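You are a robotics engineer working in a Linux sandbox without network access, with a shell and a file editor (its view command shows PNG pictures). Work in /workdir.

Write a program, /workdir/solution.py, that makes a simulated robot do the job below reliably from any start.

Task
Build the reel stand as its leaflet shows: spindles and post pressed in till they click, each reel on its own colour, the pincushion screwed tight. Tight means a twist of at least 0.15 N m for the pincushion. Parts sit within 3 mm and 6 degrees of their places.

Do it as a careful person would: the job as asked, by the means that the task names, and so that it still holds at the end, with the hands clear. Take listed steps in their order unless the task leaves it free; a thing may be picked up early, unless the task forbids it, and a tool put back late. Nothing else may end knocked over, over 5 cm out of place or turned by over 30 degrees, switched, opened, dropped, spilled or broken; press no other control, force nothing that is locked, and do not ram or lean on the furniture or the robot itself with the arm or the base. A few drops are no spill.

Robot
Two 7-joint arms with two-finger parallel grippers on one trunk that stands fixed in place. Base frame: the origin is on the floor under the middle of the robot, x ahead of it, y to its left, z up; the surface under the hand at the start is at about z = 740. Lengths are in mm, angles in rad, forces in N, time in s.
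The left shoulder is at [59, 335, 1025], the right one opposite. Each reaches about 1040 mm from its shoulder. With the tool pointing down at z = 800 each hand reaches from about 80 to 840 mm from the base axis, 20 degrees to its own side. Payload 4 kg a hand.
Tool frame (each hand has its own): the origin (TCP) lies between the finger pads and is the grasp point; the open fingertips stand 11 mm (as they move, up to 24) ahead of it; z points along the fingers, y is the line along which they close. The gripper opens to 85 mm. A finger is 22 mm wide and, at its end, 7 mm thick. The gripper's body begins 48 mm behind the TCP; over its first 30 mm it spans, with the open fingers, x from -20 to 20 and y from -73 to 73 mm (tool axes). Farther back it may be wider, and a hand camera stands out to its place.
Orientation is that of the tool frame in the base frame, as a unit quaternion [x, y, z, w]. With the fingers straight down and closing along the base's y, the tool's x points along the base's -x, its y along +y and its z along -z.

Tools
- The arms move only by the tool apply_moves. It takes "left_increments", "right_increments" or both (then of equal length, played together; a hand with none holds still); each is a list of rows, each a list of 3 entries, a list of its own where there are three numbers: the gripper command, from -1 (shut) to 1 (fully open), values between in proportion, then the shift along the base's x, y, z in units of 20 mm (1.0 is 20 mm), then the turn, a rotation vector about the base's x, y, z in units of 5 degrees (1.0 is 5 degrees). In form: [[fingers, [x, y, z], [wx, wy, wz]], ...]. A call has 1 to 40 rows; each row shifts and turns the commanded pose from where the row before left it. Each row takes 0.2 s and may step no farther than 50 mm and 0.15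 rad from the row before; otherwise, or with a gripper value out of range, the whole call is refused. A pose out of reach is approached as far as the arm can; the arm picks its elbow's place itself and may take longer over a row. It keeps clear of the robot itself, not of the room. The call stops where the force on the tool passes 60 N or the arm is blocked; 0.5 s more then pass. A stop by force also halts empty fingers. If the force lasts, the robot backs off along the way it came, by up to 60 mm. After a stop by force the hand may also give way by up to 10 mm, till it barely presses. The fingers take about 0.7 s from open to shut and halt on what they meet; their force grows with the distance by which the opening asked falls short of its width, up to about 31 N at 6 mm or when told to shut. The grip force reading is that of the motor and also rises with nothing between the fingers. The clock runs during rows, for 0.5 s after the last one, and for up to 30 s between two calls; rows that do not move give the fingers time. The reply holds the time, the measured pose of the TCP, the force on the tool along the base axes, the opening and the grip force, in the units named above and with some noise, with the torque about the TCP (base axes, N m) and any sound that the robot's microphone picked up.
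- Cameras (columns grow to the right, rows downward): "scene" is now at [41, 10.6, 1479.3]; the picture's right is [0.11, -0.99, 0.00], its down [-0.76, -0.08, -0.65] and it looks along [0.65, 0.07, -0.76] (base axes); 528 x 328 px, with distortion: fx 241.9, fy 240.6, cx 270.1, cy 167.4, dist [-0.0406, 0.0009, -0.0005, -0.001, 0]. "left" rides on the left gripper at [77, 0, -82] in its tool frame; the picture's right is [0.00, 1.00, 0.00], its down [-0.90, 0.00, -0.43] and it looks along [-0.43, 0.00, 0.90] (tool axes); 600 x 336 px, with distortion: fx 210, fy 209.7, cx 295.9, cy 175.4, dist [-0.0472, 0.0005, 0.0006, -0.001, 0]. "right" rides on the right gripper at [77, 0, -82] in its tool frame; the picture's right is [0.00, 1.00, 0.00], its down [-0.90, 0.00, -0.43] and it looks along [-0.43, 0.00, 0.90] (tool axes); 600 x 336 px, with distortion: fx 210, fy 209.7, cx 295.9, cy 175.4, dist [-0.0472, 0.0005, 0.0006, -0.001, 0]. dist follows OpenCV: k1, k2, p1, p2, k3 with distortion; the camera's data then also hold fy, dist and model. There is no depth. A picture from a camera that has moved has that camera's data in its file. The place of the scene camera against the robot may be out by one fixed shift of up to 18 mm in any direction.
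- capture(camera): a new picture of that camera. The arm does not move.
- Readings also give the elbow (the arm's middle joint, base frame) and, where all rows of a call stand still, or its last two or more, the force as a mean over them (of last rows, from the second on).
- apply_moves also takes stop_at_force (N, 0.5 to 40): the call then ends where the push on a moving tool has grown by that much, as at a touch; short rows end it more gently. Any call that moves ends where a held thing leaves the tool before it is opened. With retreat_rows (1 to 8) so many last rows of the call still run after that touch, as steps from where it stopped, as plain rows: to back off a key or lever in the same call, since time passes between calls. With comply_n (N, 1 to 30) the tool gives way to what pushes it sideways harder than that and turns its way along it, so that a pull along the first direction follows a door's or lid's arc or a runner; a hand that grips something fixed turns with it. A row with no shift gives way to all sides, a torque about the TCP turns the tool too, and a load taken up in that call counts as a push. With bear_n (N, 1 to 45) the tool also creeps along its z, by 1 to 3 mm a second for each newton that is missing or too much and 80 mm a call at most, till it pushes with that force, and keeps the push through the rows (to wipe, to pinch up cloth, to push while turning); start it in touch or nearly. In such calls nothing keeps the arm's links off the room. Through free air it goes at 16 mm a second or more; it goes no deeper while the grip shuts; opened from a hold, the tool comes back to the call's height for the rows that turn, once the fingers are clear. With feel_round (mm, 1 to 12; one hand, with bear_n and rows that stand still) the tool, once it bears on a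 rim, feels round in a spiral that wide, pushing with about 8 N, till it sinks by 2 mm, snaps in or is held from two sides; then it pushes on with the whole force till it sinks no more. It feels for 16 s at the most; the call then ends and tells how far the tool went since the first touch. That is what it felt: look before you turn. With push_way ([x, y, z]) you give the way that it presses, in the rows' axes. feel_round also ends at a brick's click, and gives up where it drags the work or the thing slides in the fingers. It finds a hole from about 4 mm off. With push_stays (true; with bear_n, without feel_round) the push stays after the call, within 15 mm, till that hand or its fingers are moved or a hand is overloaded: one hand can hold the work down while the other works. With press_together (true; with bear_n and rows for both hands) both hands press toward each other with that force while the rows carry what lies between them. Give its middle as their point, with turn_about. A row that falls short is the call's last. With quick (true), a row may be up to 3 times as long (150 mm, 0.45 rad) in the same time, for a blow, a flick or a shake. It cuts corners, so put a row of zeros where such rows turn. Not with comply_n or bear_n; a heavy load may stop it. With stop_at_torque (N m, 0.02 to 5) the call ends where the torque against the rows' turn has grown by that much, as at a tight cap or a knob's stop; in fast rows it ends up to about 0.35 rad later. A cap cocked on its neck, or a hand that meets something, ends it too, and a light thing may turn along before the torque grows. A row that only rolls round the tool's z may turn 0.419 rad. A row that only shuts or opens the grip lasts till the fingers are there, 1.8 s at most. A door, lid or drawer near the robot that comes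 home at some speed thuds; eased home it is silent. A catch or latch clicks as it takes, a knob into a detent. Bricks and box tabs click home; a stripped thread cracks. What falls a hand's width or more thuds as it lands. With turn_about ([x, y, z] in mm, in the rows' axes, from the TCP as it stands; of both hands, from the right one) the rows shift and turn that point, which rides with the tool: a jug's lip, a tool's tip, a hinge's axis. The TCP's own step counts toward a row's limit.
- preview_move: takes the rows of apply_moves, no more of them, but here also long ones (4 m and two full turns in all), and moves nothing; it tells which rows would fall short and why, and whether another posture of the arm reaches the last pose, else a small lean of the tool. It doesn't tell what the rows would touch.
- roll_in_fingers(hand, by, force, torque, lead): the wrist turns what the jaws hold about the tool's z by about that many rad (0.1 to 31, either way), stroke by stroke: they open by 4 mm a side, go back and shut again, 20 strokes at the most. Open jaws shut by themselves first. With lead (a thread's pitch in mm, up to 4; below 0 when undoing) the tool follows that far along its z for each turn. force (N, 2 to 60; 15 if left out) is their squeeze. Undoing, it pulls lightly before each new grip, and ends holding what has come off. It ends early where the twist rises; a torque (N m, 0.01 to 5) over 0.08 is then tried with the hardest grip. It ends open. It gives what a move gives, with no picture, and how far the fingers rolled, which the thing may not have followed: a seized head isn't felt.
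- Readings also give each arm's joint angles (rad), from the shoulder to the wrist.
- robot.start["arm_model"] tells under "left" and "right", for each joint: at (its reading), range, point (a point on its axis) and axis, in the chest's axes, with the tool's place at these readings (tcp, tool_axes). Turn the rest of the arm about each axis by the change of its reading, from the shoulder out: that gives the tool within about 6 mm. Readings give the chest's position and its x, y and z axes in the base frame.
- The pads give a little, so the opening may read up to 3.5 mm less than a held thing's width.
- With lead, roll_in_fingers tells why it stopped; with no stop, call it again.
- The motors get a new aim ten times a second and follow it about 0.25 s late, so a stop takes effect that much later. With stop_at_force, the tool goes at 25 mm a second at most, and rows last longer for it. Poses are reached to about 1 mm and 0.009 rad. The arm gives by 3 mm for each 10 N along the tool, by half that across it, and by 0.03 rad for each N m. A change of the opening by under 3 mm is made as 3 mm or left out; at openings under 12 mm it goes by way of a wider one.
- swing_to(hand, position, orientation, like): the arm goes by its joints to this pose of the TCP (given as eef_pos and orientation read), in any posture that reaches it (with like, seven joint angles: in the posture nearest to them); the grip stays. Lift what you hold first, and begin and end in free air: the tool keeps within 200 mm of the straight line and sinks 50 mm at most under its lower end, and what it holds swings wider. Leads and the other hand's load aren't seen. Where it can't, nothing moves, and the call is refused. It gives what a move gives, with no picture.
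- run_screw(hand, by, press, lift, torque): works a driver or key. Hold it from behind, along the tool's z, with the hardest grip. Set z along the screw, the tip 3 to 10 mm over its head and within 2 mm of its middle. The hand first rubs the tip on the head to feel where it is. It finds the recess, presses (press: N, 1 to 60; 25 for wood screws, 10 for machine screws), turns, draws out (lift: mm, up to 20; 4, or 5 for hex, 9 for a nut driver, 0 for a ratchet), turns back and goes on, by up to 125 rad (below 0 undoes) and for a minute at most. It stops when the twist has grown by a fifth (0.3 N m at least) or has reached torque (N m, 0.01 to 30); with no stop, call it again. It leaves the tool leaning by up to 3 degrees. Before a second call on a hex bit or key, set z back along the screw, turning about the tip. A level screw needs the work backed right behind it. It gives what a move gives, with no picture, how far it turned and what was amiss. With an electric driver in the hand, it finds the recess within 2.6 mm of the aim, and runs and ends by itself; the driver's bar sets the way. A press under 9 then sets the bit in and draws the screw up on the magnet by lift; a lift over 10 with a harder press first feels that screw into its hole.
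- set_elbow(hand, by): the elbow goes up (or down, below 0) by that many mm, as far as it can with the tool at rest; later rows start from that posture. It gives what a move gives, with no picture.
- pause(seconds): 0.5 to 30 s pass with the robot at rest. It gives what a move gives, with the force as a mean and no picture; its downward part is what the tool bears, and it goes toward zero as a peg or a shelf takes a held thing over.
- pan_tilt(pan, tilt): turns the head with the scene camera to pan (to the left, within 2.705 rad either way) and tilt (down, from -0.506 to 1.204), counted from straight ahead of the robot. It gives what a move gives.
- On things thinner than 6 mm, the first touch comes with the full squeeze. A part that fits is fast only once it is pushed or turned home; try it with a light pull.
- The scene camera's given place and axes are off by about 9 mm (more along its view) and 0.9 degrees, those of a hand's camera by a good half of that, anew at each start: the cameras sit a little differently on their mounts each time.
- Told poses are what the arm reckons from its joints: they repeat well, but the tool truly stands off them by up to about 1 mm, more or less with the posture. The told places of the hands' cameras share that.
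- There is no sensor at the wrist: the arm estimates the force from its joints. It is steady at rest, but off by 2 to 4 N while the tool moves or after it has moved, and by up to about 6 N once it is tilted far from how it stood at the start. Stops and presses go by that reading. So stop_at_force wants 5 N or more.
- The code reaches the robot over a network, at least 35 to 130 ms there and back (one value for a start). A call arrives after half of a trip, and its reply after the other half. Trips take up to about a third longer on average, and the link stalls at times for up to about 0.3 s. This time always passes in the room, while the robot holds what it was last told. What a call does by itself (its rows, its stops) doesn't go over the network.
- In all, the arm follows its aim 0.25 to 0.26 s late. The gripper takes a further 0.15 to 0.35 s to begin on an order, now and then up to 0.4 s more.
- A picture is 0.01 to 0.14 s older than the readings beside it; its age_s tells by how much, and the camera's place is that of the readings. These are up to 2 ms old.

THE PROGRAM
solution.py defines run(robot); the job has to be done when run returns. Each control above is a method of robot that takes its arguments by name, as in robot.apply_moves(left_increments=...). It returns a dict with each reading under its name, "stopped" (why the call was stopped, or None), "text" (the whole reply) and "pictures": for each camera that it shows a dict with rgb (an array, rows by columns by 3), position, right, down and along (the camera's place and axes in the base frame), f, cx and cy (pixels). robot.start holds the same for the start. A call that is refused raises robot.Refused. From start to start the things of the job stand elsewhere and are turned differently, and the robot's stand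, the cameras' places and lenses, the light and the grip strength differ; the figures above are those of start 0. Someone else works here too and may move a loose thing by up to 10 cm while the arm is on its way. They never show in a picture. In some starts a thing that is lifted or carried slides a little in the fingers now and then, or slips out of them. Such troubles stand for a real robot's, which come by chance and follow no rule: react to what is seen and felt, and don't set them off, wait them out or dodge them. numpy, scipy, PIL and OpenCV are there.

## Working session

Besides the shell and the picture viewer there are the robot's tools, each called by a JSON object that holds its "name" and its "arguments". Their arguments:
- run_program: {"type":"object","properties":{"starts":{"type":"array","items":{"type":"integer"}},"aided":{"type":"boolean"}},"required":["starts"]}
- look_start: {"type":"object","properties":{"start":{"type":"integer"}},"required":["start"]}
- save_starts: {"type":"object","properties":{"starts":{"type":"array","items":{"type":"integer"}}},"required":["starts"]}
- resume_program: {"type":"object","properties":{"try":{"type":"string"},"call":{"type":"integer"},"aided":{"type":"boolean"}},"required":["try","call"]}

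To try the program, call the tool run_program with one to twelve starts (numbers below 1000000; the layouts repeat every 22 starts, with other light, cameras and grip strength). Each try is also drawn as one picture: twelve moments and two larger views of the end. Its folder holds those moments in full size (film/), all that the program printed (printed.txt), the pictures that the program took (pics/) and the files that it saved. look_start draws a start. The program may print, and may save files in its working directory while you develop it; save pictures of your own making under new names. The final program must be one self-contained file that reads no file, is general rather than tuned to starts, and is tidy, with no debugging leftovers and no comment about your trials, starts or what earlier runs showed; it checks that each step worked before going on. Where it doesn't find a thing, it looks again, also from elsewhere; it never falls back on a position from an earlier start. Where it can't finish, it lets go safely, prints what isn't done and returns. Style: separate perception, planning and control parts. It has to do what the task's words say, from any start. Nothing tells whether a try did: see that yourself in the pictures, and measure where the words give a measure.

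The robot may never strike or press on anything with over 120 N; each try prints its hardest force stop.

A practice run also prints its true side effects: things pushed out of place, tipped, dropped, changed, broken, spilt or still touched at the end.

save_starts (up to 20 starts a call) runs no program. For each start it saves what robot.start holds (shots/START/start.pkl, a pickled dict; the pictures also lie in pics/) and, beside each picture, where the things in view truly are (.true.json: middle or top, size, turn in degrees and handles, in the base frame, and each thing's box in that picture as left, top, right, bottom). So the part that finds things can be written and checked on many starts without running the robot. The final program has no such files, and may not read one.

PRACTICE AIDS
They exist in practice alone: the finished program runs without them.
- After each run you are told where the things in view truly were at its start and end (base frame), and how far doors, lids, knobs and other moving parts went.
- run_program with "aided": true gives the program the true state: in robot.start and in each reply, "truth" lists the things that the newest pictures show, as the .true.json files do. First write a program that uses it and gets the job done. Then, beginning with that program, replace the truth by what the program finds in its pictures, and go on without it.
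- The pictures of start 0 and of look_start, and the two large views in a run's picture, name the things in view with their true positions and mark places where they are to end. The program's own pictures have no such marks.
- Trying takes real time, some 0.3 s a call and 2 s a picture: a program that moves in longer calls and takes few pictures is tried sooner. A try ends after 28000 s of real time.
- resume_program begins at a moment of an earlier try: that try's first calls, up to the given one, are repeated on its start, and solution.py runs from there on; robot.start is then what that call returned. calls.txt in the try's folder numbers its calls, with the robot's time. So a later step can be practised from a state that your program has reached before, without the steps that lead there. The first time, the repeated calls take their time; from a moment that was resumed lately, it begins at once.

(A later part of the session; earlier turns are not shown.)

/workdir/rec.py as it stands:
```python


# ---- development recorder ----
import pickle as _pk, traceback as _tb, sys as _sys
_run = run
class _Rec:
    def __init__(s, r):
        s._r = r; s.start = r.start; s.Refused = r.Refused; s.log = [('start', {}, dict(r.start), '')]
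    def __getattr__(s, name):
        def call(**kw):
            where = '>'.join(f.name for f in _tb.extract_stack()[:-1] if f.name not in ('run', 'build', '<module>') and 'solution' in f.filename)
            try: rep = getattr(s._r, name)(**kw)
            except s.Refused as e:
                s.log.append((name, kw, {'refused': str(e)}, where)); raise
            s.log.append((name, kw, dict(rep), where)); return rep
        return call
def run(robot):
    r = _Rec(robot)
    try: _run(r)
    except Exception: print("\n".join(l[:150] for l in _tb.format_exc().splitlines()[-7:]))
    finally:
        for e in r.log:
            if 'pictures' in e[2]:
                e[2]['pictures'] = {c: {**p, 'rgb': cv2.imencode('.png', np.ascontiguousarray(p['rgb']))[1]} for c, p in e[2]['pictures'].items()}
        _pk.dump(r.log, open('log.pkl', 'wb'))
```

```bash
cd /workdir; ls; wc -l src/*; cat build.sh
```

```text
build.sh
cal0_left.npy
cal0_right.npy
cal1.py
calobs.pkl
dev.py
drops.py
e1.py
e2.py
e3.py
e4.py
e5.py
e6.py
ed.py
explore.py
lg.py
lt.py
m2.py
m3.py
mont.py
mounts.pkl
o1.txt
o2.txt
peek.py
pics
rec.py
replay.py
resume.py
runs
shots
show.py
solution.py
src
src_v1
src_v2
src_v3
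src_v4
start0
strips.npy
sv
sv.py
t1.py
t10.py
t11.py
t12.py
t13.py
t14.py
t15.py
t16.py
t17.py
t18.py
t19.py
t2.py
t20.py
t21.py
t22.py
t23.py
t24.py
t25.py
t26.py
t27.py
t28.py
t29.py
t3.py
t30.py
t31.py
t32.py
t33.py
t34.py
t35.py
t36.py
t37.py
t38.py
t39.py
t4.py
t40.py
t41.py
t42.py
t43.py
t44.py
t45.py
t46.py
t47.py
t48.py
t49.py
t5.py
t50.py
t51.py
t52.py
t53.py
t54.py
t55.py
t56.py
t57.py
t58.py
t6.py
t7.py
t8.py
t9.py
tt.py
tw.py
v
vis.py
x1.py
x10.py
x11.py
x12.py
x13.py
x14.py
x15.py
x2.py
x3.py
x4.py
x5.py
x6.py
x7.py
x8.py
x9.py
xn.py
  257 src/a_model.py
  268 src/b_view.py
  149 src/c_find.py
  408 src/d_parts.py
  232 src/e_plan.py
  118 src/e_up.py
  180 src/f_arm.py
  582 src/g_job.py
 2194 total
#!/bin/bash
# build.sh [final|bare] [extra.py]
cd /workdir; cat src/[a-z]_*.py > solution.py
if [ "$1" = final ]; then sed -i '/# DEBUG$/d' solution.py; elif [ "$1" != bare ]; then [ -n "$1" ] && cat $1 >> solution.py; cat rec.py >> solution.py; fi
python -c "import solution" && wc -l solution.py
```

```bash
cd /workdir; cat src/g_job.py
```

```text
# ======================================================================================
# Control: the job
# ======================================================================================

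SEARCH_ORDER = ("disc", "cushion", "reel", "bobbin", "post")
# How far a part goes down from where it meets its peg or hole.
ENGAGED = {"spindle": BASE_TOP - HOLE_FLOOR, "reel": HOLE_FLOOR + SPINDLE_LENGTH - BASE_TOP,
           "post": TENON_TOP - BASE_TOP, "disc": POST_NECK - POST_SHOULDER,
           "bobbin": DISC_HEIGHT - DISC_PLATE, "cushion": THREAD_LENGTH}
# The forces (N) with which a push fit is pressed while it is still in the fingers, and then on its top.
PUSH_FITS = {"spindle": (18, 30), "post": (22,)}
TOP_PRESSES = (28, 40)
LOOSE_FITS = ("reel", "disc", "bobbin")
# The cushion is turned in strokes of several steps under a push of BEARING (N), till the twist
# has grown by TIGHT (N m).
STEP = 14.0
STROKE = 6 * STEP
BEARING = 10.0
TIGHT = 0.3
# Offsets for one attempt after another: at a seat, at a hole of the rack, and of the views of the table.
SEAT_OFFSETS = [(0, 0), (0, 0), (-3, 0), (3, 0)]
RACK_OFFSETS = [(0, 0), (-3, 0), (3, 0), (0, -3), (0, 3), (-6, 0), (6, 0)]
VIEW_SHIFTS = (0, 0, -60, 60, 0, -30, 30)


class Builder:
    def __init__(self, robot):
        self.robot = robot
        self.arms = {side: Arm(robot, side) for side in ("left", "right")}
        self.arm = self.arms["left"]
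        self.base = self.rack = self.table = self.hues = self.origin = None
        self.loose, self.slots, self.twists = [], [], []
        self.failed_rightings = 0

    @property
    def mounted(self):
        return [slot.part for slot in self.slots if slot.part]

    @property
    def things(self):
        return [thing for thing in [self.base, self.rack] + self.loose + self.mounted if thing]

    @property
    def reaches(self):
        return {side: arm.reach for side, arm in self.arms.items()}

    @property
    def turns_left(self):
        return THREAD_LENGTH / THREAD_LEAD - len(self.twists) * STEP / 360

    def missing(self, kind):
        return [slot for slot in self.slots if slot.kind == kind and not slot.part]

    # ---- getting about -----------------------------------------------------------------

    def travel(self, arm, goal):
        """Goes up, across over everything on the way, and down to the goal."""
        if (is_askew(arm.pose) or is_askew(goal)) and (goal.rot * arm.pose.rot.inv()).magnitude() > 0.3:
            self.travel(arm, arm.reach.aloft(arm.pose.rot))
            arm.swing(arm.reach.aloft(goal.rot))
        height = safe_height(arm.pose.pos, goal.pos, max(arm.hang(), arm.hang(goal)), self.things)
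        arm.rise(height)
        over = goal.shifted(max(0, height - goal.pos[2]) * UP)
        try:
            arm.move(over)
        except Trouble:
            if arm.stopped or (arm.held and not arm.holds()):
                raise
            aside = 70 * UP - 60 * heading(arm.reach.bearing(arm.pose.pos))
            arm.move(arm.pose.shifted(aside))
            arm.swing(over.shifted(aside))
            arm.move(over)
        arm.move(goal, pace=25)

    def look_from(self, arm, goal):
        height = safe_height(goal.pos, goal.pos, arm.hang(goal), self.things)
        self.travel(arm, goal.shifted(max(0, height - goal.pos[2]) * UP))
        return arm.look()

    def park(self, arm):
        if not arm.parked:
            self.travel(arm, Pose(np.array([540, arm.sign * 440, TABLE_Z + 250]), hand_turn(0, 15)))
            arm.parked = True

    def use(self, side):
        """Gives one arm the room, with the other out of its way."""
        self.park(self.arms["right" if side == "left" else "left"])
        self.arm = self.arms[side]
        return self.arm

    def use_nearer(self, place):
        return self.use("left" if place[1] > 0 else "right")

    # ---- looking round -----------------------------------------------------------------

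    def sweep_views(self, arm, shift=0.0):
        """Pictures of the arm's half of the table from three places."""
        arm.rise(TABLE_Z + 200)
        arm.ask_opening(85)
        return [self.look_from(arm, Pose(np.array([x - abs(shift), arm.sign * y + shift, TABLE_Z + 245]),
                                         hand_turn(arm.sign * yaw, 25)))
                for x, y, yaw in ((610, 350, 0), (710, 320, 0), (640, 160, -15))]

    def base_views(self, arm, base, yaws):
        bearing = arm.reach.bearing(base.pos)
        return [self.look_from(arm, viewpoint(base(BASE_TOP * UP), bearing + yaw, 30, 290)) for yaw in yaws]

    def calibrated_views(self, arm):
        """Sets the mount of the arm's camera; gives the views taken for that and the base's pose."""
        views = []
        for shift, yaws in ((0, (-35, 35)), (-70, (-20, 20)), (70, (-50, 0))):
            views += self.sweep_views(arm, shift)
            base = spot_base(views)
            if base is not None:
                views += self.base_views(arm, base, yaws)
                arm.mount, base, error = calibrate(views, base)
                if error < 0.3:
                    return views, base
        raise Trouble(f"the {arm.side} camera doesn't find the base")

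    def survey(self):
        for arm in self.arms.values():
            arm.swing(Pose(np.array([610, arm.sign * 350, TABLE_Z + 245]), hand_turn(0, 25)))
        views, _ = self.calibrated_views(self.arms["right"])
        more, base = self.calibrated_views(self.use("left"))
        views += more
        self.base = Thing("base", align_with_tenon(views, base))
        self.slots = list_slots(self.base)
        self.table = find_table(views, self.base.pose)
        self.hues = thread_hues(views, self.base.pose)
        if not self.take_stock(views):
            self.look_again(None, 30)

    def take_stock(self, views, lost=None):
        """Finds what is still to be mounted, with a thorough search for the lost kind; tells if that is all."""
        self.loose = []
        self.rack = find_rack(views) or self.rack
        for kind in SEARCH_ORDER:
            if self.missing(kind):
                self.loose += find_things(views, kind, len(self.missing(kind)), self.table, self.things, kind == lost)
        if self.rack:
            self.loose += find_spindles(views, self.rack, len(self.missing("spindle")), self.table,
                                        self.things, lost == "spindle")
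        reels = [thing for thing in self.loose if thing.kind == "reel"]
        if reels:
            name_reels(views, reels, self.hues, [slot.ring for slot in self.missing("reel")], self.things)
        return len(self.loose) + len(self.mounted) == len(self.slots)

    def look_again(self, kind, shift):
        """Looks over the whole table anew, and from other places too if something isn't found."""
        views = []
        for aside in (shift, 45 - abs(shift)):
            for side in sorted(self.arms, key=lambda side: side != self.arm.side):
                views += self.sweep_views(self.use(side), aside)
            self.seek_stand(nearest_views(views, self.base.top, 2))
            if self.take_stock(views, kind):
                break

    def seek_stand(self, views):
        pose, met = find_stand(views, self.base, self.mounted)
        if met > SURE:
            self.move_stand(pose)

    def track_stand(self, view):
        """Brings the poses of the base and of all on it up to date; tells whether the view shows it."""
        held = [Thing(self.arm.held.kind, view.tool * self.arm.held.pose)] if self.arm.held else []
        pose, met = fit_stand([view], self.base, self.mounted, self.loose + held)
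        if met > SURE:
            self.move_stand(pose)
        return met > SURE

    def move_stand(self, pose):
        change = pose * self.base.pose.inv()
        for thing in [self.base] + self.mounted:
            thing.pose = change * thing.pose

    # ---- taking a thing ----------------------------------------------------------------

    def confirm(self, arm, thing, reach, least):
        """Measures a thing from close by, and tells how far it stands from where it was thought."""
        view, before = arm.look(), thing.top
        if thing.kind == "spindle" and not thing.lies:
            pose, met = settle_spindle(view, thing, reach)
        else:
            pose, met = settle([view], thing, reach, self.things)
        if met < least:
            raise Trouble(f"the {thing.kind} isn't where it was")
        thing.pose = pose
        return np.linalg.norm(thing.top - before)

    def seize(self, arm, thing, grasp, width, opening):
        """Comes down over a thing and grips it; grasp gives the tool's pose for where it is by now."""
        above = max(thing.top[2] + 14 - (grasp().pos[2] - arm.hang(grasp())), 30) * UP
        arm.ask_opening(opening)
        self.travel(arm, grasp().shifted(above))
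        self.confirm(arm, thing, 9, FAIR if thing.kind == "post" else SURE)
        arm.move(grasp().shifted(above), within=1.5)
        for pace, radius in ((5, 0), (3, 0), (3, 2), (3, 3)):
            if arm.off(grasp()) > 2.5:
                if radius:
                    arm.wiggle(radius)
                arm.feel_to(grasp(), pace)
        if arm.pose.pos[2] - grasp().pos[2] > 2.5:
            raise Trouble(f"the fingers met something beside the {thing.kind}")
        if not thing.lies and self.confirm(arm, thing, 4, FAIR) > 3:
            raise Trouble(f"the {thing.kind} has moved")
        arm.move(grasp(), within=1.5)
        if thing.lies and thing.kind == "spindle":
            arm.feel_down(arm.pose.pos[2] - 2.5, 2.5)
        arm.grip(thing, width)
        self.loose.remove(thing)

    def take(self, thing, seat):
        """Picks up a standing thing in a way that suits its seat too; gives the arm that holds it."""
        grip = GRIPS[thing.kind]
        plan = plan_transfer(self.reaches, thing, seat, self.things, self.table,
                             STROKE / 2 if thing.kind == "cushion" else 0)
        if plan is None:
            raise Trouble(f"no arm reaches the {thing.kind}")
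        arm = self.use(plan.side)
        pads = plan.hold.inv()(PAD_MIDDLE)[2]

        def grasp():
            yaw = plan.yaw + (wrap(thing.pose.yaw - plan.yaw, 90) if thing.kind in SYMMETRY else 0)
            return upright(thing.pose(pads * UP) - pads * UP, yaw) * plan.hold.inv()

        self.seize(arm, thing, grasp, grip.width, grip.opening)
        arm.held.pose = centred_hold(arm.pose, thing.pose, pads)
        self.origin = upright(thing.pose.pos, (arm.pose * arm.held.pose).yaw)
        arm.rise(arm.pose.pos[2] + 26, pace=9)
        return arm

    def set_down(self, arm, place):
        """Lowers the held thing to a place, feeling for the hole in the rack, and lets go."""
        tool = place * arm.held.pose.inv()
        into_rack = arm.held.kind == "spindle" and place.tilt < 45
        self.travel(arm, tool.shifted(36 * UP))
        for offset in RACK_OFFSETS:
            arm.rise(tool.pos[2] + 30, pace=10)
            arm.move(tool.shifted(turn(tool.yaw).apply([*offset, 30])), pace=10, within=1)
            arm.feel_down(tool.pos[2] - 2, 2)
            print(len(self.robot.log), "set down", arm.held.kind, offset, round(arm.pose.pos[2] - tool.pos[2], 1))  # DEBUG
            if not into_rack or arm.pose.pos[2] - tool.pos[2] < 6:
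                break
        else:
            raise Trouble("the spindle doesn't go into the rack")
        arm.release()
        arm.rise(arm.pose.pos[2] + 60, pace=10)

    # ---- a thing that has fallen over --------------------------------------------------

    def inspect(self, thing):
        """Measures a fallen thing from close by; tells whether it is really there."""
        arm = self.use_nearer(thing.middle)
        bearing, aside = arm.reach.bearing(thing.middle), thing.pose.rot.apply([0, 45, 0])
        views = [self.look_from(arm, viewpoint(thing.middle + way * aside, bearing + 30 * way, 25, 150))
                 for way in (-1, 0, 1)]
        thing.pose, met = settle_fallen(views, thing, self.things)
        print(len(self.robot.log), "inspect", thing.kind, thing.middle.round(), round(met, 2))  # DEBUG
        if thing.kind == "spindle":
            thing.pose = dome_first(views, thing, self.base.pose.pos - self.rack.pose.pos)
        return met > SURE

    def make_room(self, thing):
        """Puts a standing thing aside if it keeps the hands from a fallen one."""
        plans = plan_righting(self.reaches, thing, self.things, self.table)
        if plans and plans[0].cost < CRAMPED:
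            return
        other = find_hindrance(self.reaches, thing, self.loose, self.things, self.table)
        if other:
            print(len(self.robot.log), "make room", other.kind, other.middle.round())  # DEBUG
            spot = upright(free_spots(self.arm.reach, self.things, self.table)[0])
            arm = self.take(other, spot)
            _, yaw = best_stance(arm.reach, other.kind, spot, arm.held.pose, self.things, self.table, 60)
            other.pose = upright(spot.pos, yaw)
            self.set_down(arm, other.pose)
            self.loose.append(other)

    def right(self, thing):
        """Stands a lying thing up, if need be after laying it in a better place; gives the plan that did it."""
        for _ in range(1 if thing.propped else 2):
            plans = plan_righting(self.reaches, thing, self.things, self.table)
            if not plans:
                break
            plan = plans[self.failed_rightings % len(plans)]
            print(len(self.robot.log), "right", thing.kind, thing.middle.round(), plan.side, round(plan.cost, 1), "lean", round((plan.start * plan.grasp).tilt - 180), plan.width, "to", plan.goal.pos.round(), round(plan.goal.tilt))  # DEBUG
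            arm, hold, thing.pose = self.use(plan.side), plan.grasp.inv(), plan.start
            self.failed_rightings += 1
            self.seize(arm, thing, lambda: thing.pose * plan.grasp, plan.width, plan.opening)
            arm.held.pose = hold.shifted((arm.held.middle - replace(thing, pose=hold).middle) * [1, 0, 1])
            self.origin, thing.pose = arm.pose * arm.held.pose, plan.goal
            arm.rise(arm.pose.pos[2] + 26, pace=9)
            self.set_down(arm, plan.goal)
            self.loose.append(thing)
            self.failed_rightings = 0
            if not thing.lies:
                return plan
        return None

    def descend(self, arm, tool, opening):
        arm.ask_opening(opening)
        self.travel(arm, tool.shifted(60 * UP))
        arm.feel_to(tool, 5)

    def stands_on_foot(self, spindle):
        """Looks from close by which end of a spindle in the rack is up."""
        arm, grip = self.use_nearer(spindle.top), GRIPS["spindle"]
        hold = nominal_hold("spindle", grip.pitch, grip.heights[0])
        others = [thing for thing in self.things if thing is not spindle]
        _, yaw = best_stance(arm.reach, "spindle", spindle.pose, hold, others, self.table, 60)
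        self.descend(arm, upright(spindle.pose.pos, yaw) * hold.inv(), grip.opening)
        return shows_dome(arm.look(), spindle)

    def stand_up(self, thing):
        """Stands a fallen thing up again; a spindle that is then on its head is laid back and taken anew."""
        if not self.inspect(thing):
            self.loose.remove(thing)
            return
        self.make_room(thing)
        plan = self.right(thing)
        if plan and thing.kind == "spindle" and not self.stands_on_foot(thing):
            arm = self.use(plan.side)
            self.descend(arm, plan.goal * plan.grasp, plan.opening)
            arm.grip(thing, plan.width)
            arm.rise(arm.pose.pos[2] + 26, pace=9)
            self.set_down(arm, self.origin)
            thing.pose = replace(thing, pose=self.origin).end_for_end
            self.right(thing)

    # ---- putting it on the stand -------------------------------------------------------

    def gauge(self, arm):
        """Touches the base's top with the held spindle's foot, to learn how far it has slid."""
        level = self.base.pose.pos[2] + BASE_TOP - 0.5
        arm.feel_down(arm.pose.pos[2] - (arm.pose * arm.held.pose).pos[2] + level - 12, 1.5)
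        foot = arm.pose * arm.held.pose
        print(len(self.robot.log), "gauged", round(level - foot.pos[2], 1))  # DEBUG
        arm.held.pose = arm.pose.inv() * foot.shifted((level - foot.pos[2]) * UP)

    def aim(self, arm, slot, yaw, in_doubt):
        """Looks at the held thing and its seat from just above; gives the tool's seated pose."""
        part = arm.held

        def seated():
            turned = wrap(slot.seat.yaw - yaw, 90) if part.kind in SYMMETRY else 0
            return upright(slot.seat.pos, yaw + turned) * part.pose.inv()

        lift = ENGAGED[part.kind] + 30
        back = -16 * heading(yaw) if part.kind == "spindle" else 0
        gauged = False
        for _ in range(3):
            self.travel(arm, seated().shifted(lift * UP + back))
            view = arm.look()
            hold, met = fit_held(view, part.kind, part.pose, gauged)
            slid = np.linalg.norm(hold.pos - part.pose.pos) > 2.5
            print(f"{len(self.robot.log) - 1} {part.kind} {met:.2f}", np.round(turn(-view.tool.yaw).apply((view.tool * hold).pos - (view.tool * part.pose).pos), 1)) if met < 0.5 or slid else 0  # DEBUG
            if not self.track_stand(view):
                self.seek_stand(self.base_views(arm, self.base.pose, (0,)))
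            elif part.kind == "spindle" and not gauged and (slid or in_doubt):
                self.gauge(arm)
                gauged = True
            else:
                break
        else:
            raise Trouble("the stand isn't where it was")
        if met > FAIR:
            part.pose = hold
        if part.kind == "bobbin":
            disc = slot.carrier.part
            pose, met = settle([view], disc, 2, self.things + [Thing("bobbin", view.tool * part.pose)])
            if met > SURE:
                disc.pose = pose
        return seated()

    @staticmethod
    def catch_thread(arm):
        """Gives the held cushion a short turn under a light push; tells whether the thread took."""
        start, axis = arm.pose, (arm.pose * arm.held.pose).pos
        arm.follow(*(start.turned(turn(-angle), axis).shifted(-3 * UP) for angle in range(0, 31, 5)),
                   bearing=True)
        arm.ease()
        if arm.is_held_down():
            return True
        arm.follow(start, bearing=True)
        arm.ease()
        return False

    def start_on_seat(self, arm, slot, yaw):
        """Brings the held thing onto its peg or into its hole; gives the tool's seated pose."""
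        depth, clicks = ENGAGED[slot.kind], arm.clicks
        for attempt, offset in enumerate(SEAT_OFFSETS):
            seated = self.aim(arm, slot, yaw, attempt == 1).shifted(turn(yaw).apply([*offset, 0]))
            arm.approach(seated.shifted((depth + (20 if slot.kind == "disc" else 10)) * UP))
            for radius in (0, 1.5, 2.5):
                if radius:
                    print(f"{len(self.robot.log)} wiggle {slot.kind} {radius} at {arm.pose.pos[2] - seated.pos[2] - depth:.1f}") if radius > 2 else 0  # DEBUG
                    arm.wiggle(radius)
                arm.feel_to(seated.shifted((depth - 12) * UP), 1.5)
                inside = seated.pos[2] + depth - arm.pose.pos[2] > 7 or arm.clicks > clicks
                if self.catch_thread(arm) if slot.kind == "cushion" else inside:
                    return seated
            arm.rise(seated.pos[2] + depth + 12, pace=10)
        raise Trouble(f"the {slot.kind} doesn't go onto its seat")

    @staticmethod
    def slide_home(arm, seated):
        """Lowers the held thing along its peg."""
        arm.feel_down(seated.pos[2] - 1, 4)
        if arm.pose.pos[2] - seated.pos[2] > 3:
            print("high", arm.held.kind, round(arm.pose.pos[2] - seated.pos[2], 1))  # DEBUG
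            arm.wiggle(1.5)
            arm.feel_down(seated.pos[2] - 1, 4)

    def sits(self, arm, part):
        """Looks whether a part is where it was left, and measures it."""
        for yaw in (None, -25, 25):
            view = arm.look() if yaw is None else \
                self.look_from(arm, viewpoint(part.top, arm.reach.bearing(part.top) + yaw, 25, 170))
            if not self.track_stand(view):
                self.seek_stand([view])
            pose, met = settle([view], part, 3, self.things)
            if met > SURE and np.linalg.norm(pose.pos - part.pose.pos) < 4:
                part.pose = pose
                return True
            print(len(self.robot.log) - 1, "doubt", part.kind, np.round(pose.pos - part.pose.pos, 1), round(met, 2))  # DEBUG
        return False

    def insert(self, arm, slot):
        """Brings the held thing onto its seat and as far home as the fingers can."""
        part, clicks = arm.held, arm.clicks
        sweep = 15 if part.kind == "cushion" else 0
        _, yaw = best_stance(arm.reach, part.kind, slot.seat, part.pose, self.things, self.table, 60, sweep)
        seated = self.start_on_seat(arm, slot, yaw + sweep)
        for force in PUSH_FITS.get(part.kind, ()):
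            if arm.clicks == clicks:
                arm.press(force, max(arm.pose.pos[2] - seated.pos[2], 0))
        if part.kind in LOOSE_FITS:
            self.slide_home(arm, seated)

    def put(self, arm, slot):
        """Mounts the held thing and looks whether it sits, also if it has slipped out right over its seat."""
        part, clicks = arm.held, arm.clicks
        try:
            self.insert(arm, slot)
        except Trouble:
            over_seat = np.linalg.norm(((arm.pose * part.pose).pos - slot.seat.pos)[:2]) < 5
            if not over_seat or arm.holds_loose():
                raise
        arm.release()
        part.pose = slot.seat.shifted((part.kind == "cushion") * THREAD_LENGTH * UP)
        arm.rise(part.top[2] + arm.hang() + 35, pace=15)
        clicked = part.kind in PUSH_FITS and arm.clicks > clicks
        slot.part, slot.side, slot.home = part, arm.side, clicked or part.kind in LOOSE_FITS
        if not self.sits(arm, part) and not clicked:
            slot.part, slot.home = None, False
            raise Trouble(f"the {part.kind} isn't on its seat")

    # ---- making it fast ----------------------------------------------------------------

    def press_on_top(self, slot):
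        """Presses a push fit home with the shut fingers of the nearer arm; tells whether it clicked."""
        part = slot.part
        arm = self.use_nearer(part.top)
        clicks = arm.clicks
        if np.linalg.norm(arm.pose.pos[:2] - part.top[:2]) > 50:
            self.look_from(arm, viewpoint(part.top, arm.reach.bearing(part.top), 25, 170))
            self.sits(arm, part)
        tool = pressing_pose(arm.reach, part.top)
        arm.set_opening(0)
        arm.move(tool.shifted(20 * UP), pace=15, within=1.5)
        arm.feel_down(tool.pos[2] - 3, 2)
        for force in TOP_PRESSES:
            if arm.clicks == clicks:
                arm.press(force, 5)
        arm.move(tool.shifted(35 * UP), pace=15)
        arm.set_opening(60)
        print(len(self.robot.log), "pressed on", part.kind, arm.clicks > clicks)  # DEBUG
        self.sits(arm, part)
        return arm.clicks > clicks

    def stroke(self, arm, slot):
        """Turns the gripped cushion on by one stroke; tells whether it came tight.

        The hand bears down meanwhile, so that the stand doesn't turn along. The twist is read after
        each step and set against what the arm has read while the cushion ran freely.
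        """
        start, axis, twists = arm.pose, slot.seat.pos, self.twists
        pressed = start.shifted(-BEARING / SPRING * UP)
        arm.follow(pressed, pace=5, bearing=True)
        for angle in np.arange(STEP, STROKE + 1, STEP):
            arm.follow(pressed.turned(turn(-angle), axis), bearing=True)
            twists.append(arm.twist)
            if self.turns_left < 0.2 and np.mean(twists[-2:]) - np.median(twists) > TIGHT:
                print(len(self.robot.log), "tight", len(twists) * STEP, np.round(twists[-5:] - np.median(twists), 2), round(np.max(np.convolve(twists[:-6] - np.median(twists), [0.5, 0.5])), 2))  # DEBUG
                arm.ease()
                return True
        arm.ease()
        felt = still_point(start, arm.pose, axis[2] + CUSHION_RIM / 2)
        self.move_stand(self.base.pose.shifted(np.clip(felt - axis, -3, 3) * [1, 1, 0]))
        return False

    def tighten(self, slot):
        """Turns the cushion down its thread, stroke by stroke; tells whether it came tight."""
        arm = self.use(slot.side)
        hold, yaw = screwing_stance(arm.reach, slot.part, self.things, self.table, STROKE / 2)

        def tool(angle):
            foot = slot.seat.pos + max(self.turns_left, 0) * THREAD_LEAD * UP
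            return upright(foot, yaw + STROKE / 2 - angle) * hold.inv()

        arm.ask_opening(GRIPS["cushion"].opening)
        self.travel(arm, tool(0).shifted(45 * UP))
        arm.feel_to(tool(0), 5)
        while self.turns_left > -3:
            arm.grip(slot.part, GRIPS["cushion"].width)
            tight = self.stroke(arm, slot)
            arm.release()
            if tight:
                return True
            arm.follow(*map(tool, np.arange(STROKE - STEP, -1, -STEP)))
        return False

    # ---- the whole job -----------------------------------------------------------------

    def let_go(self):
        """Frees the hand: a loose thing goes back to its place or else straight down, a mounted one stays."""
        arm = self.arm
        with suppress(Trouble):
            if arm.holds_loose():
                try:
                    self.set_down(arm, self.origin)
                except Trouble:
                    if arm.held and arm.holds():
                        arm.feel_down(TABLE_Z, 4)
        if arm.held:
            arm.release()

    def fill(self, slot):
        """Fits the part for one slot; after any trouble it frees the hand, looks round and tries anew."""
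        lost = False
        for attempt, shift in enumerate(VIEW_SHIFTS):
            try:
                if lost:
                    self.let_go()
                    self.look_again(slot.kind, shift)
                    lost = False
                for thing in [thing for thing in self.loose if thing.lies]:
                    self.stand_up(thing)
                if not slot.part:
                    self.put(self.take(choose(self.loose, slot, attempt), slot.seat), slot)
                if not slot.home:
                    slot.home = self.tighten(slot) if slot.kind == "cushion" else self.press_on_top(slot)
                if slot.home:
                    return
            except (Trouble, self.robot.Refused) as trouble:
                print(f"Looking again: {trouble}")
                print("  at", len(self.robot.log))  # DEBUG
                lost = True
        raise Trouble(f"the {slot.kind} couldn't be fitted")

    def build(self):
        self.survey()
        for slot in self.slots:
            self.fill(slot)

    def withdraw(self):
        for step in [self.let_go] + [partial(self.park, arm) for arm in self.arms.values()]:
            try:
                step()
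            except (Trouble, self.robot.Refused) as trouble:
                print(f"While withdrawing: {trouble}")


def run(robot):
    builder = Builder(robot)
    try:
        builder.build()
    except (Trouble, robot.Refused) as trouble:
        left = Counter(slot.kind for slot in builder.slots if not slot.home)
        print(f"Stopped: {trouble}. Not done:", ", ".join(f"{n} x {kind}" for kind, n in left.items()) or "all")
    finally:
        builder.withdraw()
```

```bash
cd /workdir; cat src/d_parts.py
```

```text
# ======================================================================================
# Perception: the parts
# ======================================================================================

RACK_HOLES = np.outer(np.arange(6) - 2.5, [RACK_PITCH, 0, 0])
RACK_RIM = corners(1, RACK_TOP) * [122, 20, 1]
OUTLINES = {
    "base": [circle(21.3, BASE_TOP, "vivid", hole, 24) for hole in HOLES]
            + [circle(105, BASE_TOP, "dull", count=90)],
    "rack": [line(RACK_RIM[k - 1], RACK_RIM[k], "blue", 8 if k % 2 else 30) for k in range(4)],
    "spindle": [circle(2.1, SPINDLE_LENGTH, "green", count=16)],
    "reel": [circle(18, REEL_HEIGHT), circle(5, REEL_HEIGHT, "dark", count=24)],
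    "post": square(14, POST_SHOULDER) + square(8, POST_NECK - 1.5, count=5) + square(14, 0)
            + uprights(14, 0, POST_SHOULDER) + uprights(8, POST_SHOULDER, POST_NECK, 3)
            + [circle(3, POST_HEIGHT, count=12)],
    "disc": [circle(52, DISC_PLATE, count=48)] + square(8.5, DISC_HEIGHT, "dark", 5)
            + [circle(1.7, DISC_HEIGHT, "green", pin, 10) for pin in PINS],
    "bobbin": [circle(10.5, BOBBIN_HEIGHT), circle(3.2, BOBBIN_HEIGHT, "dark", count=18)],
    "cushion": [Dome(22.3, 17, CUSHION_RIM, "pink")],
}
FOOT_OUTLINES = {
    "spindle": [circle(4, 2, "brass", count=32)],
    "reel": [circle(18, 0, "wood")],
    "bobbin": [circle(10.5, 0, "light")],
}
LYING_OUTLINES = {
    "spindle": flanks(4.2, 0, SPINDLE_LENGTH, "brass") + flanks(4, 0, SPINDLE_LENGTH, "green", 37)
               + [line((-4, 2, 2), (-4, -2, 2), "green", 10), line((-4, -2, 73), (-4, 2, 73), "green", 10)],
    "reel": flanks(16.5, FLANGE, REEL_HEIGHT - FLANGE)
            + [circle(18, z, count=24) for z in (0, FLANGE, REEL_HEIGHT - FLANGE, REEL_HEIGHT)],
    "post": OUTLINES["post"],
    "cushion": OUTLINES["cushion"] + flanks(22, 0, CUSHION_RIM) + [circle(22, z) for z in (0, 20)],
}
SYMMETRY = {"base": 60, "rack": 180, "post": 90, "disc": 90}
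LEANS = (18, 25, 33)  # how steeply a long thing may lie, propped up at one end
SURE = 0.45  # the share of an outline that has to be met
FAIR = 0.3  # the same where the outline is faint, or so close that its edges are soft


def lightness(rgb):
    return rgb.mean(-1)


def blueness(rgb):
    return rgb[..., 2].copy()


def greyness(rgb):
    return rgb.min(-1) / (rgb.max(-1) + 0.05)


def pinkness(rgb):
    return np.minimum(rgb[..., 0] - rgb[..., 1], 2 * (rgb[..., 2] - rgb[..., 1]))


def yellowness(rgb):
    return rgb[..., 1] - rgb[..., 2]


def dyedness(rgb):
    """How far a colour is from that of wood, whatever the light on it."""
    return np.linalg.norm(rgb / (rgb.sum(-1, keepdims=True) + 0.05) - WOOD / WOOD.sum(), axis=-1).astype(np.float32)


def nearest_views(views, point, count, things=()):
    """The views that show a point from closest by."""
    good = [view for view in views if view.shows(point + around(5, 5), things).mean() > 0.7]
    return sorted(good, key=lambda view: np.linalg.norm(view.camera.pos - point))[:count]


def settle(views, thing, reach, things=(), swing=0):
    """Fits a thing at rest to the views, up to reach mm and swing degrees from its pose.

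    Gives the pose and the share of the outline that was met.
    """
    edges, pose = (LYING_OUTLINES if thing.lies else OUTLINES)[thing.kind], thing.pose
    others, turns = [other for other in things if other is not thing], thing.lies or thing.kind in SYMMETRY
    shifts, best = around(reach, 1.0 if reach < 7 or thing.kind == "spindle" else 1.5), -np.inf
    for angle in np.arange(-swing, swing + 1, 5.0) if turns else [0.0]:
        tried = thing.pose.turned(turn(angle), thing.middle)
        scores = edge_scores(views, edges, tried, shifts, others, thing.kind)
        if scores.max() > best:
            best, pose = scores.max(), tried.shifted(shifts[scores.argmax()])
    ways = play((3, 3, 0), (0, 0, 4 * turns))
    return fit(views, edges, pose, ways, 2.5, others, thing.kind, pose(thing.height / 2 * UP))


def floors(things):
    """What a thing may come to rest on, with the height above the table: None is the table itself."""
    tops = [(thing, thing.pose(SOLIDS[thing.kind][0].high * UP)[2] - TABLE_Z)
            for thing in things if thing.kind in ("base", "disc")]
    return [(None, 0.0)] + tops


def settle_fallen(views, thing, things):
    """Fits a fallen thing to views from several sides; a long one may be propped up at one end."""
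    others, (x, y, _) = [other for other in things if other is not thing], thing.pose.rot.apply(UP)
    yaw = np.degrees(np.arctan2(y, x))

    def laid(height, lean, along=0.0):
        return lying(thing.kind, np.r_[thing.middle[:2], TABLE_Z + height] + along * heading(yaw), yaw, lean)

    fits = [settle(views, laid(height, 0, along), 12, others, 10) for floor, height in floors(others)
            if not floor or floor.distance(thing.middle) < thing.radius + 10
            for along in ((0, -16, 16) if floor else (0,))]
    flat = max(met for _, met in fits)
    for lean in np.outer(LEANS, (1, -1)).ravel() if thing.kind in ("spindle", "post") else ():
        pose, _ = settle(views, laid(0, lean), 12, others, 10)
        ways = np.vstack([play((3, 3, 4), (0, 0, 4)), play(swing=(0, 6, 0), axes=pose.rot)])
        pose, met = fit(views, LYING_OUTLINES[thing.kind], pose, ways, 3, others, thing.kind, laid(0, lean).middle)
        if met > flat + 0.12 and Thing(thing.kind, pose).propped:
            fits.append((pose, met))
    print("fallen", [(round(p.tilt), round(m, 2)) for p, m in fits])  # DEBUG
    return max(fits, key=itemgetter(1))


def spot_standing(views, kind, floor):
    """Places at a height above the table that look like a standing thing of that kind.

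    Gives each as a thing, a score, and how far off its place and turn may be.
    """
    chart = Chart(2.0)

    def stands_out(height, *rings):
        return chart.standing_out(views, floor + height, *rings)

    if kind == "reel":
        score = np.minimum(stands_out(REEL_HEIGHT, lightness, (7, 16), (0, 3.5), 0.3),
                           2 * stands_out(REEL_HEIGHT, blueness, (8, 16), (20, 26), 0.1))
    elif kind == "bobbin":
        score = np.minimum(stands_out(BOBBIN_HEIGHT, greyness, (4, 9), (14, 20), 0.3),
                           stands_out(BOBBIN_HEIGHT, lightness, (5, 9), (0, 2), 0.15))
    elif kind == "disc":
        score = stands_out(DISC_HEIGHT, lightness, (20, 48), (0, 7), 0.1)
        if not floor:
            score = np.minimum(score, stands_out(DISC_PLATE, vividness, (57, 66), (20, 48), 0.25))
    elif kind == "cushion":
        score = stands_out(CUSHION_RIM + 3, pinkness, (0, 20), (25, 32), 0.7)
    elif kind == "post":
        sides = np.mean([stands_out(z, blueness, (22, 30), (0, 10), 0.1) for z in (20, 50, 80)], 0)
        score = np.minimum(sides + 0.25, stands_out(POST_HEIGHT - 4, greyness, (0, 3), (7, 13), 0.2))
    else:
        return []
    return [(Thing(kind, upright(place + floor * UP)), score, 4, 45)
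            for place, score in chart.peaks(score, 0.4, 1.6 * Thing(kind, upright(UP)).radius)]


def spot_lying(views, kind, floor):
    """The same for a thing that lies on its side."""
    chart = Chart(2.0)
    stands_out = partial(chart.standing_out, views, floor + SOLIDS[kind][0].half[0])
    if kind == "reel":
        score = stands_out(dyedness, (0, 14), (23, 29), 0.12)
        return [(lying(kind, place + floor * UP, 0), s, 4, 90) for place, s in chart.peaks(score, 0.4, 30)]
    if kind == "cushion":
        score = stands_out(pinkness, (0, 12), (24, 30), 0.7)
        return [(lying(kind, place - 10 * heading(yaw) + floor * UP, yaw), s, 6, 20)
                for place, s in chart.peaks(score, 0.4, 40) for yaw in range(0, 360, 45)]
    if kind not in LYING_OUTLINES:
        return []
    rings = (yellowness, (0, 2), (6, 10), 0.25, 34) if kind == "spindle" else (blueness, (0, 11), (17, 22), 0.22, 34)
    found = []
    for place, score, yaw in chart.best_of({yaw: stands_out(*rings, yaw) for yaw in np.arange(0, 180, 7.5)}, 0.4, 40):
        ways = [(yaw, 0)] if kind == "spindle" else [(yaw, 17), (yaw + 180, 17)]
        found += [(lying(kind, place + neck * heading(way) + floor * UP, way), score, 6, 5) for way, neck in ways]
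    return found


def spot_leaning(views, kind, floor):
    """The same for a spindle that lies with one end on the table and the other up on something."""
    if kind != "spindle" or floor:
        return []
    chart, scores = Chart(2.0), {}
    axis = np.outer(np.linspace(5, SPINDLE_LENGTH - 5, 7), UP)
    for lean in LEANS:
        points = lying(kind, np.zeros(3), 0, lean).pose(axis)
        layers = [chart.standing_out(views, height, yellowness, (0, 2), (6, 10), 0.17) for height in points[:, 2]]
        scores |= {(yaw, lean): chart.gather(layers, turn(yaw).apply(points)) for yaw in np.arange(0, 360, 7.5)}
    return [(lying(kind, place, *way), score, 5, 5) for place, score, way in chart.best_of(scores, 0.4, 15)]


def find_things(views, kind, count, table, known, thorough):
    """Up to count things of a kind, clear of the known ones.

    They stand on the table. Where too few plainly do, a thorough search goes on to things that
    have fallen over or landed on the base or the disc.
    """
    found = {}
    for (floor, height), spot in product(floors(known), (spot_standing, spot_lying, spot_leaning)):
        for thing, score, reach, swing in spot(views, kind, height):
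            inset = floor.radius - np.hypot(*(thing.middle - floor.middle)[:2]) if floor \
                else table.inset(thing.middle) + (0 if thing.lies else 25)
            if inset > 0 and not any(overlap(thing, other) for other in known if other is not floor):
                thing.pose, met = settle(nearest_views(views, thing.top, 3, known), thing, reach, known, swing)
                if DBG is not None: DBG.append((thing, score, met))  # DEBUG
                if met > SURE:
                    found[thing] = met * score * (1 if inset > 17 else 0.5)
        if not thorough or sum(worth > 0.6 for worth in found.values()) >= count:
            break
    things = []
    for thing in sorted(found, key=found.get, reverse=True):
        if not any(overlap(thing, other) for other in things):
            things.append(thing)
    return things[:count]


DBG = None  # DEBUG
def overlap(thing, other):
    return other.distance(thing.middle if thing.lies else thing.pose(8 * UP)) < 0.6 * thing.radius


def find_rack(views):
    """The block that holds the spindles, found by its row of holes, or None."""
    chart = Chart(2.0)
    holes = chart.standing_out(views, RACK_TOP, blueness, (8, 16), (0, 4), 0.25)
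    pose = chart.pattern(holes, RACK_HOLES, range(-90, 90, 1), 0.45)
    if pose is None:
        return None
    rack = Thing("rack", pose)
    rack.pose, met = settle(nearest_views(views, rack.top, 3), rack, 4)
    return rack if met > SURE else None


def rack_seats(rack):
    return [upright(foot) for foot in rack.pose(RACK_HOLES + RACK_FLOOR * UP)]


def find_spindles(views, rack, count, table, known, thorough):
    """The spindles in the rack, whose holes don't show black, and any that lie about."""
    def filled(spindle):
        mouth = spindle.pose((RACK_TOP - RACK_FLOOR) * UP)
        return np.median([view.sample(view.project(mouth + around(1.5, 1.5)))[:, 0].mean()
                          for view in nearest_views(views, mouth, 3)] or 0)

    standing = sorted((Thing("spindle", seat) for seat in rack_seats(rack)), key=filled, reverse=True)[:count]
    doubtful = sum(filled(spindle) < 0.34 for spindle in standing)
    fallen = find_things(views, "spindle", doubtful, table, known, True) if doubtful and thorough else []
    return standing[:count - len(fallen)] + fallen


def settle_spindle(view, spindle, reach):
    """The pose of a spindle in the rack, leaning in its hole as its top shows, and the share met."""
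    standing = Thing("spindle", upright(spindle.pose.pos))
    pose, met = settle([view], standing, reach)
    hole = standing.pose(10 * UP)
    return standing.pose.turned(tipping(pose(SPINDLE_LENGTH * UP) - hole), hole), met


def dome_first(views, spindle, carried):
    """The pose of a lying spindle with its domed end as its top.

    The sheen fades sooner at the dome than at the flat foot. In doubt it has toppled the way it
    was carried.
    """
    along = np.arange(SPINDLE_LENGTH - 7, SPINDLE_LENGTH + 6, 0.25)
    strip = plane(np.arange(-3, 3.1, 0.5), along, 0)[..., [2, 0, 1]]

    def fading(view, pose):
        _, green, blue = np.diff(view.sample(view.project(pose(strip))).mean(0), axis=0).T
        outline, sheen = (np.average(along[1:], weights=np.maximum(step, 1e-6) ** 3) for step in (blue, -green))
        return outline - sheen

    pose, other = spindle.pose, spindle.end_for_end
    lead = np.median([fading(view, pose) - fading(view, other) for view in views])
    print("lead", round(lead, 2), round(pose.rot.apply(UP) @ carried / np.linalg.norm(carried), 2))  # DEBUG
    return pose if lead + 0.3 * pose.rot.apply(UP) @ carried / np.linalg.norm(carried) > 0 else other


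def shows_dome(view, spindle):
    """Whether a spindle's top, seen from close by, has a dome's small bright spot; the flat foot has none."""
    spots = spindle.top + around(7, 0.5)[:, None]
    inner, outer = (view.sample(view.project(spots + circle(r, 0, count=12).points))[..., 1] for r in (1, 3.5))
    print("spot", round(float((inner.mean(1) - outer.max(1)).max()), 2))  # DEBUG
    return (inner.mean(1) - outer.max(1)).max() > 0.17


def hue(rgb):
    red, green, blue = rgb
    return np.degrees(np.arctan2(np.sqrt(3) * (green - blue), 2 * red - green - blue))


def seen_hue(views, points, things):
    """The hue of the more vivid half of what the views show at these points."""
    rgb = np.vstack([view.sample(view.project(points))[view.shows(points, things)] for view in views])
    purity = 1 - greyness(rgb)
    return hue(np.median(rgb[purity >= np.median(purity)], 0)) if len(rgb) > 5 else np.nan


def thread_hues(views, base):
    """The hue of the thread that belongs on each ring; from orange to green it is redder than the paint."""
    paint = np.array([seen_hue(views, hole + circle(14, BASE_TOP).points, []) for hole in base(HOLES)])
    return paint - np.interp(paint, (3, 33, 52, 120, 180), (0, 13, 9, 10, 0))


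def name_reels(views, reels, hues, free, things):
    """Gives each reel the number of one of the free rings, unless another ring's hue is clearly nearer."""
    thread = np.vstack([circle(16.5, z).points for z in (14, 20, 26, 32)])
    own = np.array([seen_hue(views, reel.pose(thread), things) for reel in reels])
    apart = np.nan_to_num(abs(wrap(own[:, None] - hues)), nan=90.0)
    alike = apart < apart.min(1, keepdims=True) + 10
    costs = np.where(alike, np.log1p((apart / 6) ** 2), 20)
    for reel, k in zip(*linear_sum_assignment(costs[:, free])):
        if alike[reel, free[k]]:
            reels[reel].ring = free[k]


def align_with_tenon(views, base):
    """The base's pose, turned by whole ring steps so that its axes are those of the square tenon."""
    near = nearest_views(views, base(TENON_TOP * UP), 4)
    edges = square(7, TENON_TOP) + square(8, BASE_TOP)
    poses = [base.turned(turn(angle), base.pos) for angle in (0, 60, 120)]
    return max(poses, key=lambda pose: edge_scores(near, edges, pose, around(1), kind="base").max())


@dataclass
class Table:
    """Two opposite corners of the table top, and how far ahead the cards at its back begin."""
    low: np.ndarray
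    high: np.ndarray
    back: float

    def inset(self, place):
        """How far a place lies inside the table's edges."""
        return min(*(place[:2] - self.low), *(self.high - place[:2]))

    def gap_to_cards(self, points):
        return self.back + 0.2 * (points[..., 2] - TABLE_Z) - points[..., 0]


def find_table(views, base):
    chart = Chart(3.0)
    wood = paper = seen = 0
    for view in views:
        rgb, valid = chart.lay(view, 0, view.rgb)
        shares = rgb / (rgb[..., :1] + 1e-3)
        wood = wood + valid * (abs(shares - WOOD / WOOD[0]).max(-1) < 0.1)
        paper = paper + valid * (greyness(rgb) > 0.65)
        seen = seen + valid
    wood, paper = (ndimage.binary_opening(a > 0.5 * seen, np.ones((4, 4))) for a in (wood, paper))
    patches = ndimage.label(ndimage.binary_closing(wood, np.ones((3, 3))))[0]
    near = np.hypot(chart.xs[:, None] - base.pos[0], chart.ys - base.pos[1]) < 200
    rows, columns = np.nonzero(np.isin(patches, np.unique(patches[near & wood])) & wood)
    top = np.stack([chart.xs[rows], chart.ys[columns]], -1)
    cards = paper & (chart.xs[:, None] > base.pos[0] + 90) & (abs(chart.ys - base.pos[1]) < 330)
    back = chart.xs[cards.sum(1) > 15]
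    return Table(top.min(0), top.max(0), back.min() if len(back) else np.inf)


def stand_outline(eye, base, mounted):
    """The edges of the base and of the parts on it, in the base's frame."""
    edges = list(OUTLINES["base"])
    for part in mounted:
        local = base.pose.inv() * part.pose
        for edge in (edge.seen_from(part.pose.inv()(eye)) for edge in OUTLINES[part.kind]):
            edges.append(replace(edge, points=local(edge.points), tangents=local.rot.apply(edge.tangents)))
    return edges


def fit_stand(views, base, mounted, others, turns=(0,), shift=np.zeros(3)):
    """The pose of the base by its own outline and those of the parts on it, and the share met.

    It may have moved by about that shift, and turned by about one of the turns.
    """
    edges, fits = stand_outline(views[0].camera.pos, base, mounted), []
    for angle in turns:
        stand = [replace(part, pose=part.pose.turned(turn(angle), base.pose.pos).shifted(shift))
                 for part in [base] + mounted]
        fits.append(fit(views, edges, stand[0].pose, play((3, 3, 1), (0, 0, 3)), 5, stand + others))
        if fits[-1][1] > 0.7:
            break
    return max(fits, key=lambda found: found[1])


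def find_stand(views, base, mounted):
    """The pose of the base after it may have been pushed aside, and the share met."""
    chart = Chart(3.0)
    rim = chart.standing_out(views, BASE_TOP, vividness, (108, 118), (96, 103), 0.2)
    rim[np.hypot(chart.xs[:, None] - base.pose.pos[0], chart.ys - base.pose.pos[1]) > 130] = 0
    shifts = [np.zeros(3)] + [(place - base.pose.pos) * [1, 1, 0] for place, _ in chart.peaks(rim, 0.2, 12)[:2]]
    turns = sorted(np.arange(-24, 25, 6), key=abs)
    fits = [fit_stand(views, base, mounted, [], turns, shift) for shift in shifts] if views else []
    return max(fits, key=lambda found: found[1], default=(base.pose, 0.0))


def fit_held(view, kind, hold, gauged):
    """How a held thing sits in the fingers: its pose in the tool frame and the share met.

    Unless it has just been gauged, it may have slid down between the pads; it may also have swung
    about the line on which they close. Either is believed only where it explains the picture
    clearly better.
    """
    edges = OUTLINES[kind] + FOOT_OUTLINES.get(kind, [])
    pivot, level = view.tool(PAD_MIDDLE), turn(view.tool.yaw)
    ways = play((0.7, 0.5, 0.4), (0.5, 1, 0.3), level)
    refine = partial(fit, [view], edges, ways=ways, reach=2, kind=kind, pivot=pivot)
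    slides = np.array([(x, 0, z) for x in np.arange(-4, 4.5) for z in np.arange(-2 if gauged else -26, 3.0)])
    best = -np.inf
    for swing in np.arange(-14, 15, 2.0):
        swung = (view.tool * hold).turned(Rotation.from_rotvec(level.apply([0, np.radians(swing), 0])), pivot)
        scores = edge_scores([view], edges, swung, level.apply(slides), kind=kind)
        scores -= 0.05 * np.linalg.norm(slides / [1.2, 1, 7], axis=1) + 0.02 * abs(swing)
        if scores.max() > best:
            best, slid = scores.max(), swung.shifted(level.apply(slides[scores.argmax()]))
    kept, moved = refine(view.tool * hold), refine(slid)
    pose, met = moved if moved[1] > kept[1] + 0.15 else kept
    return view.tool.inv() * pose, met
```

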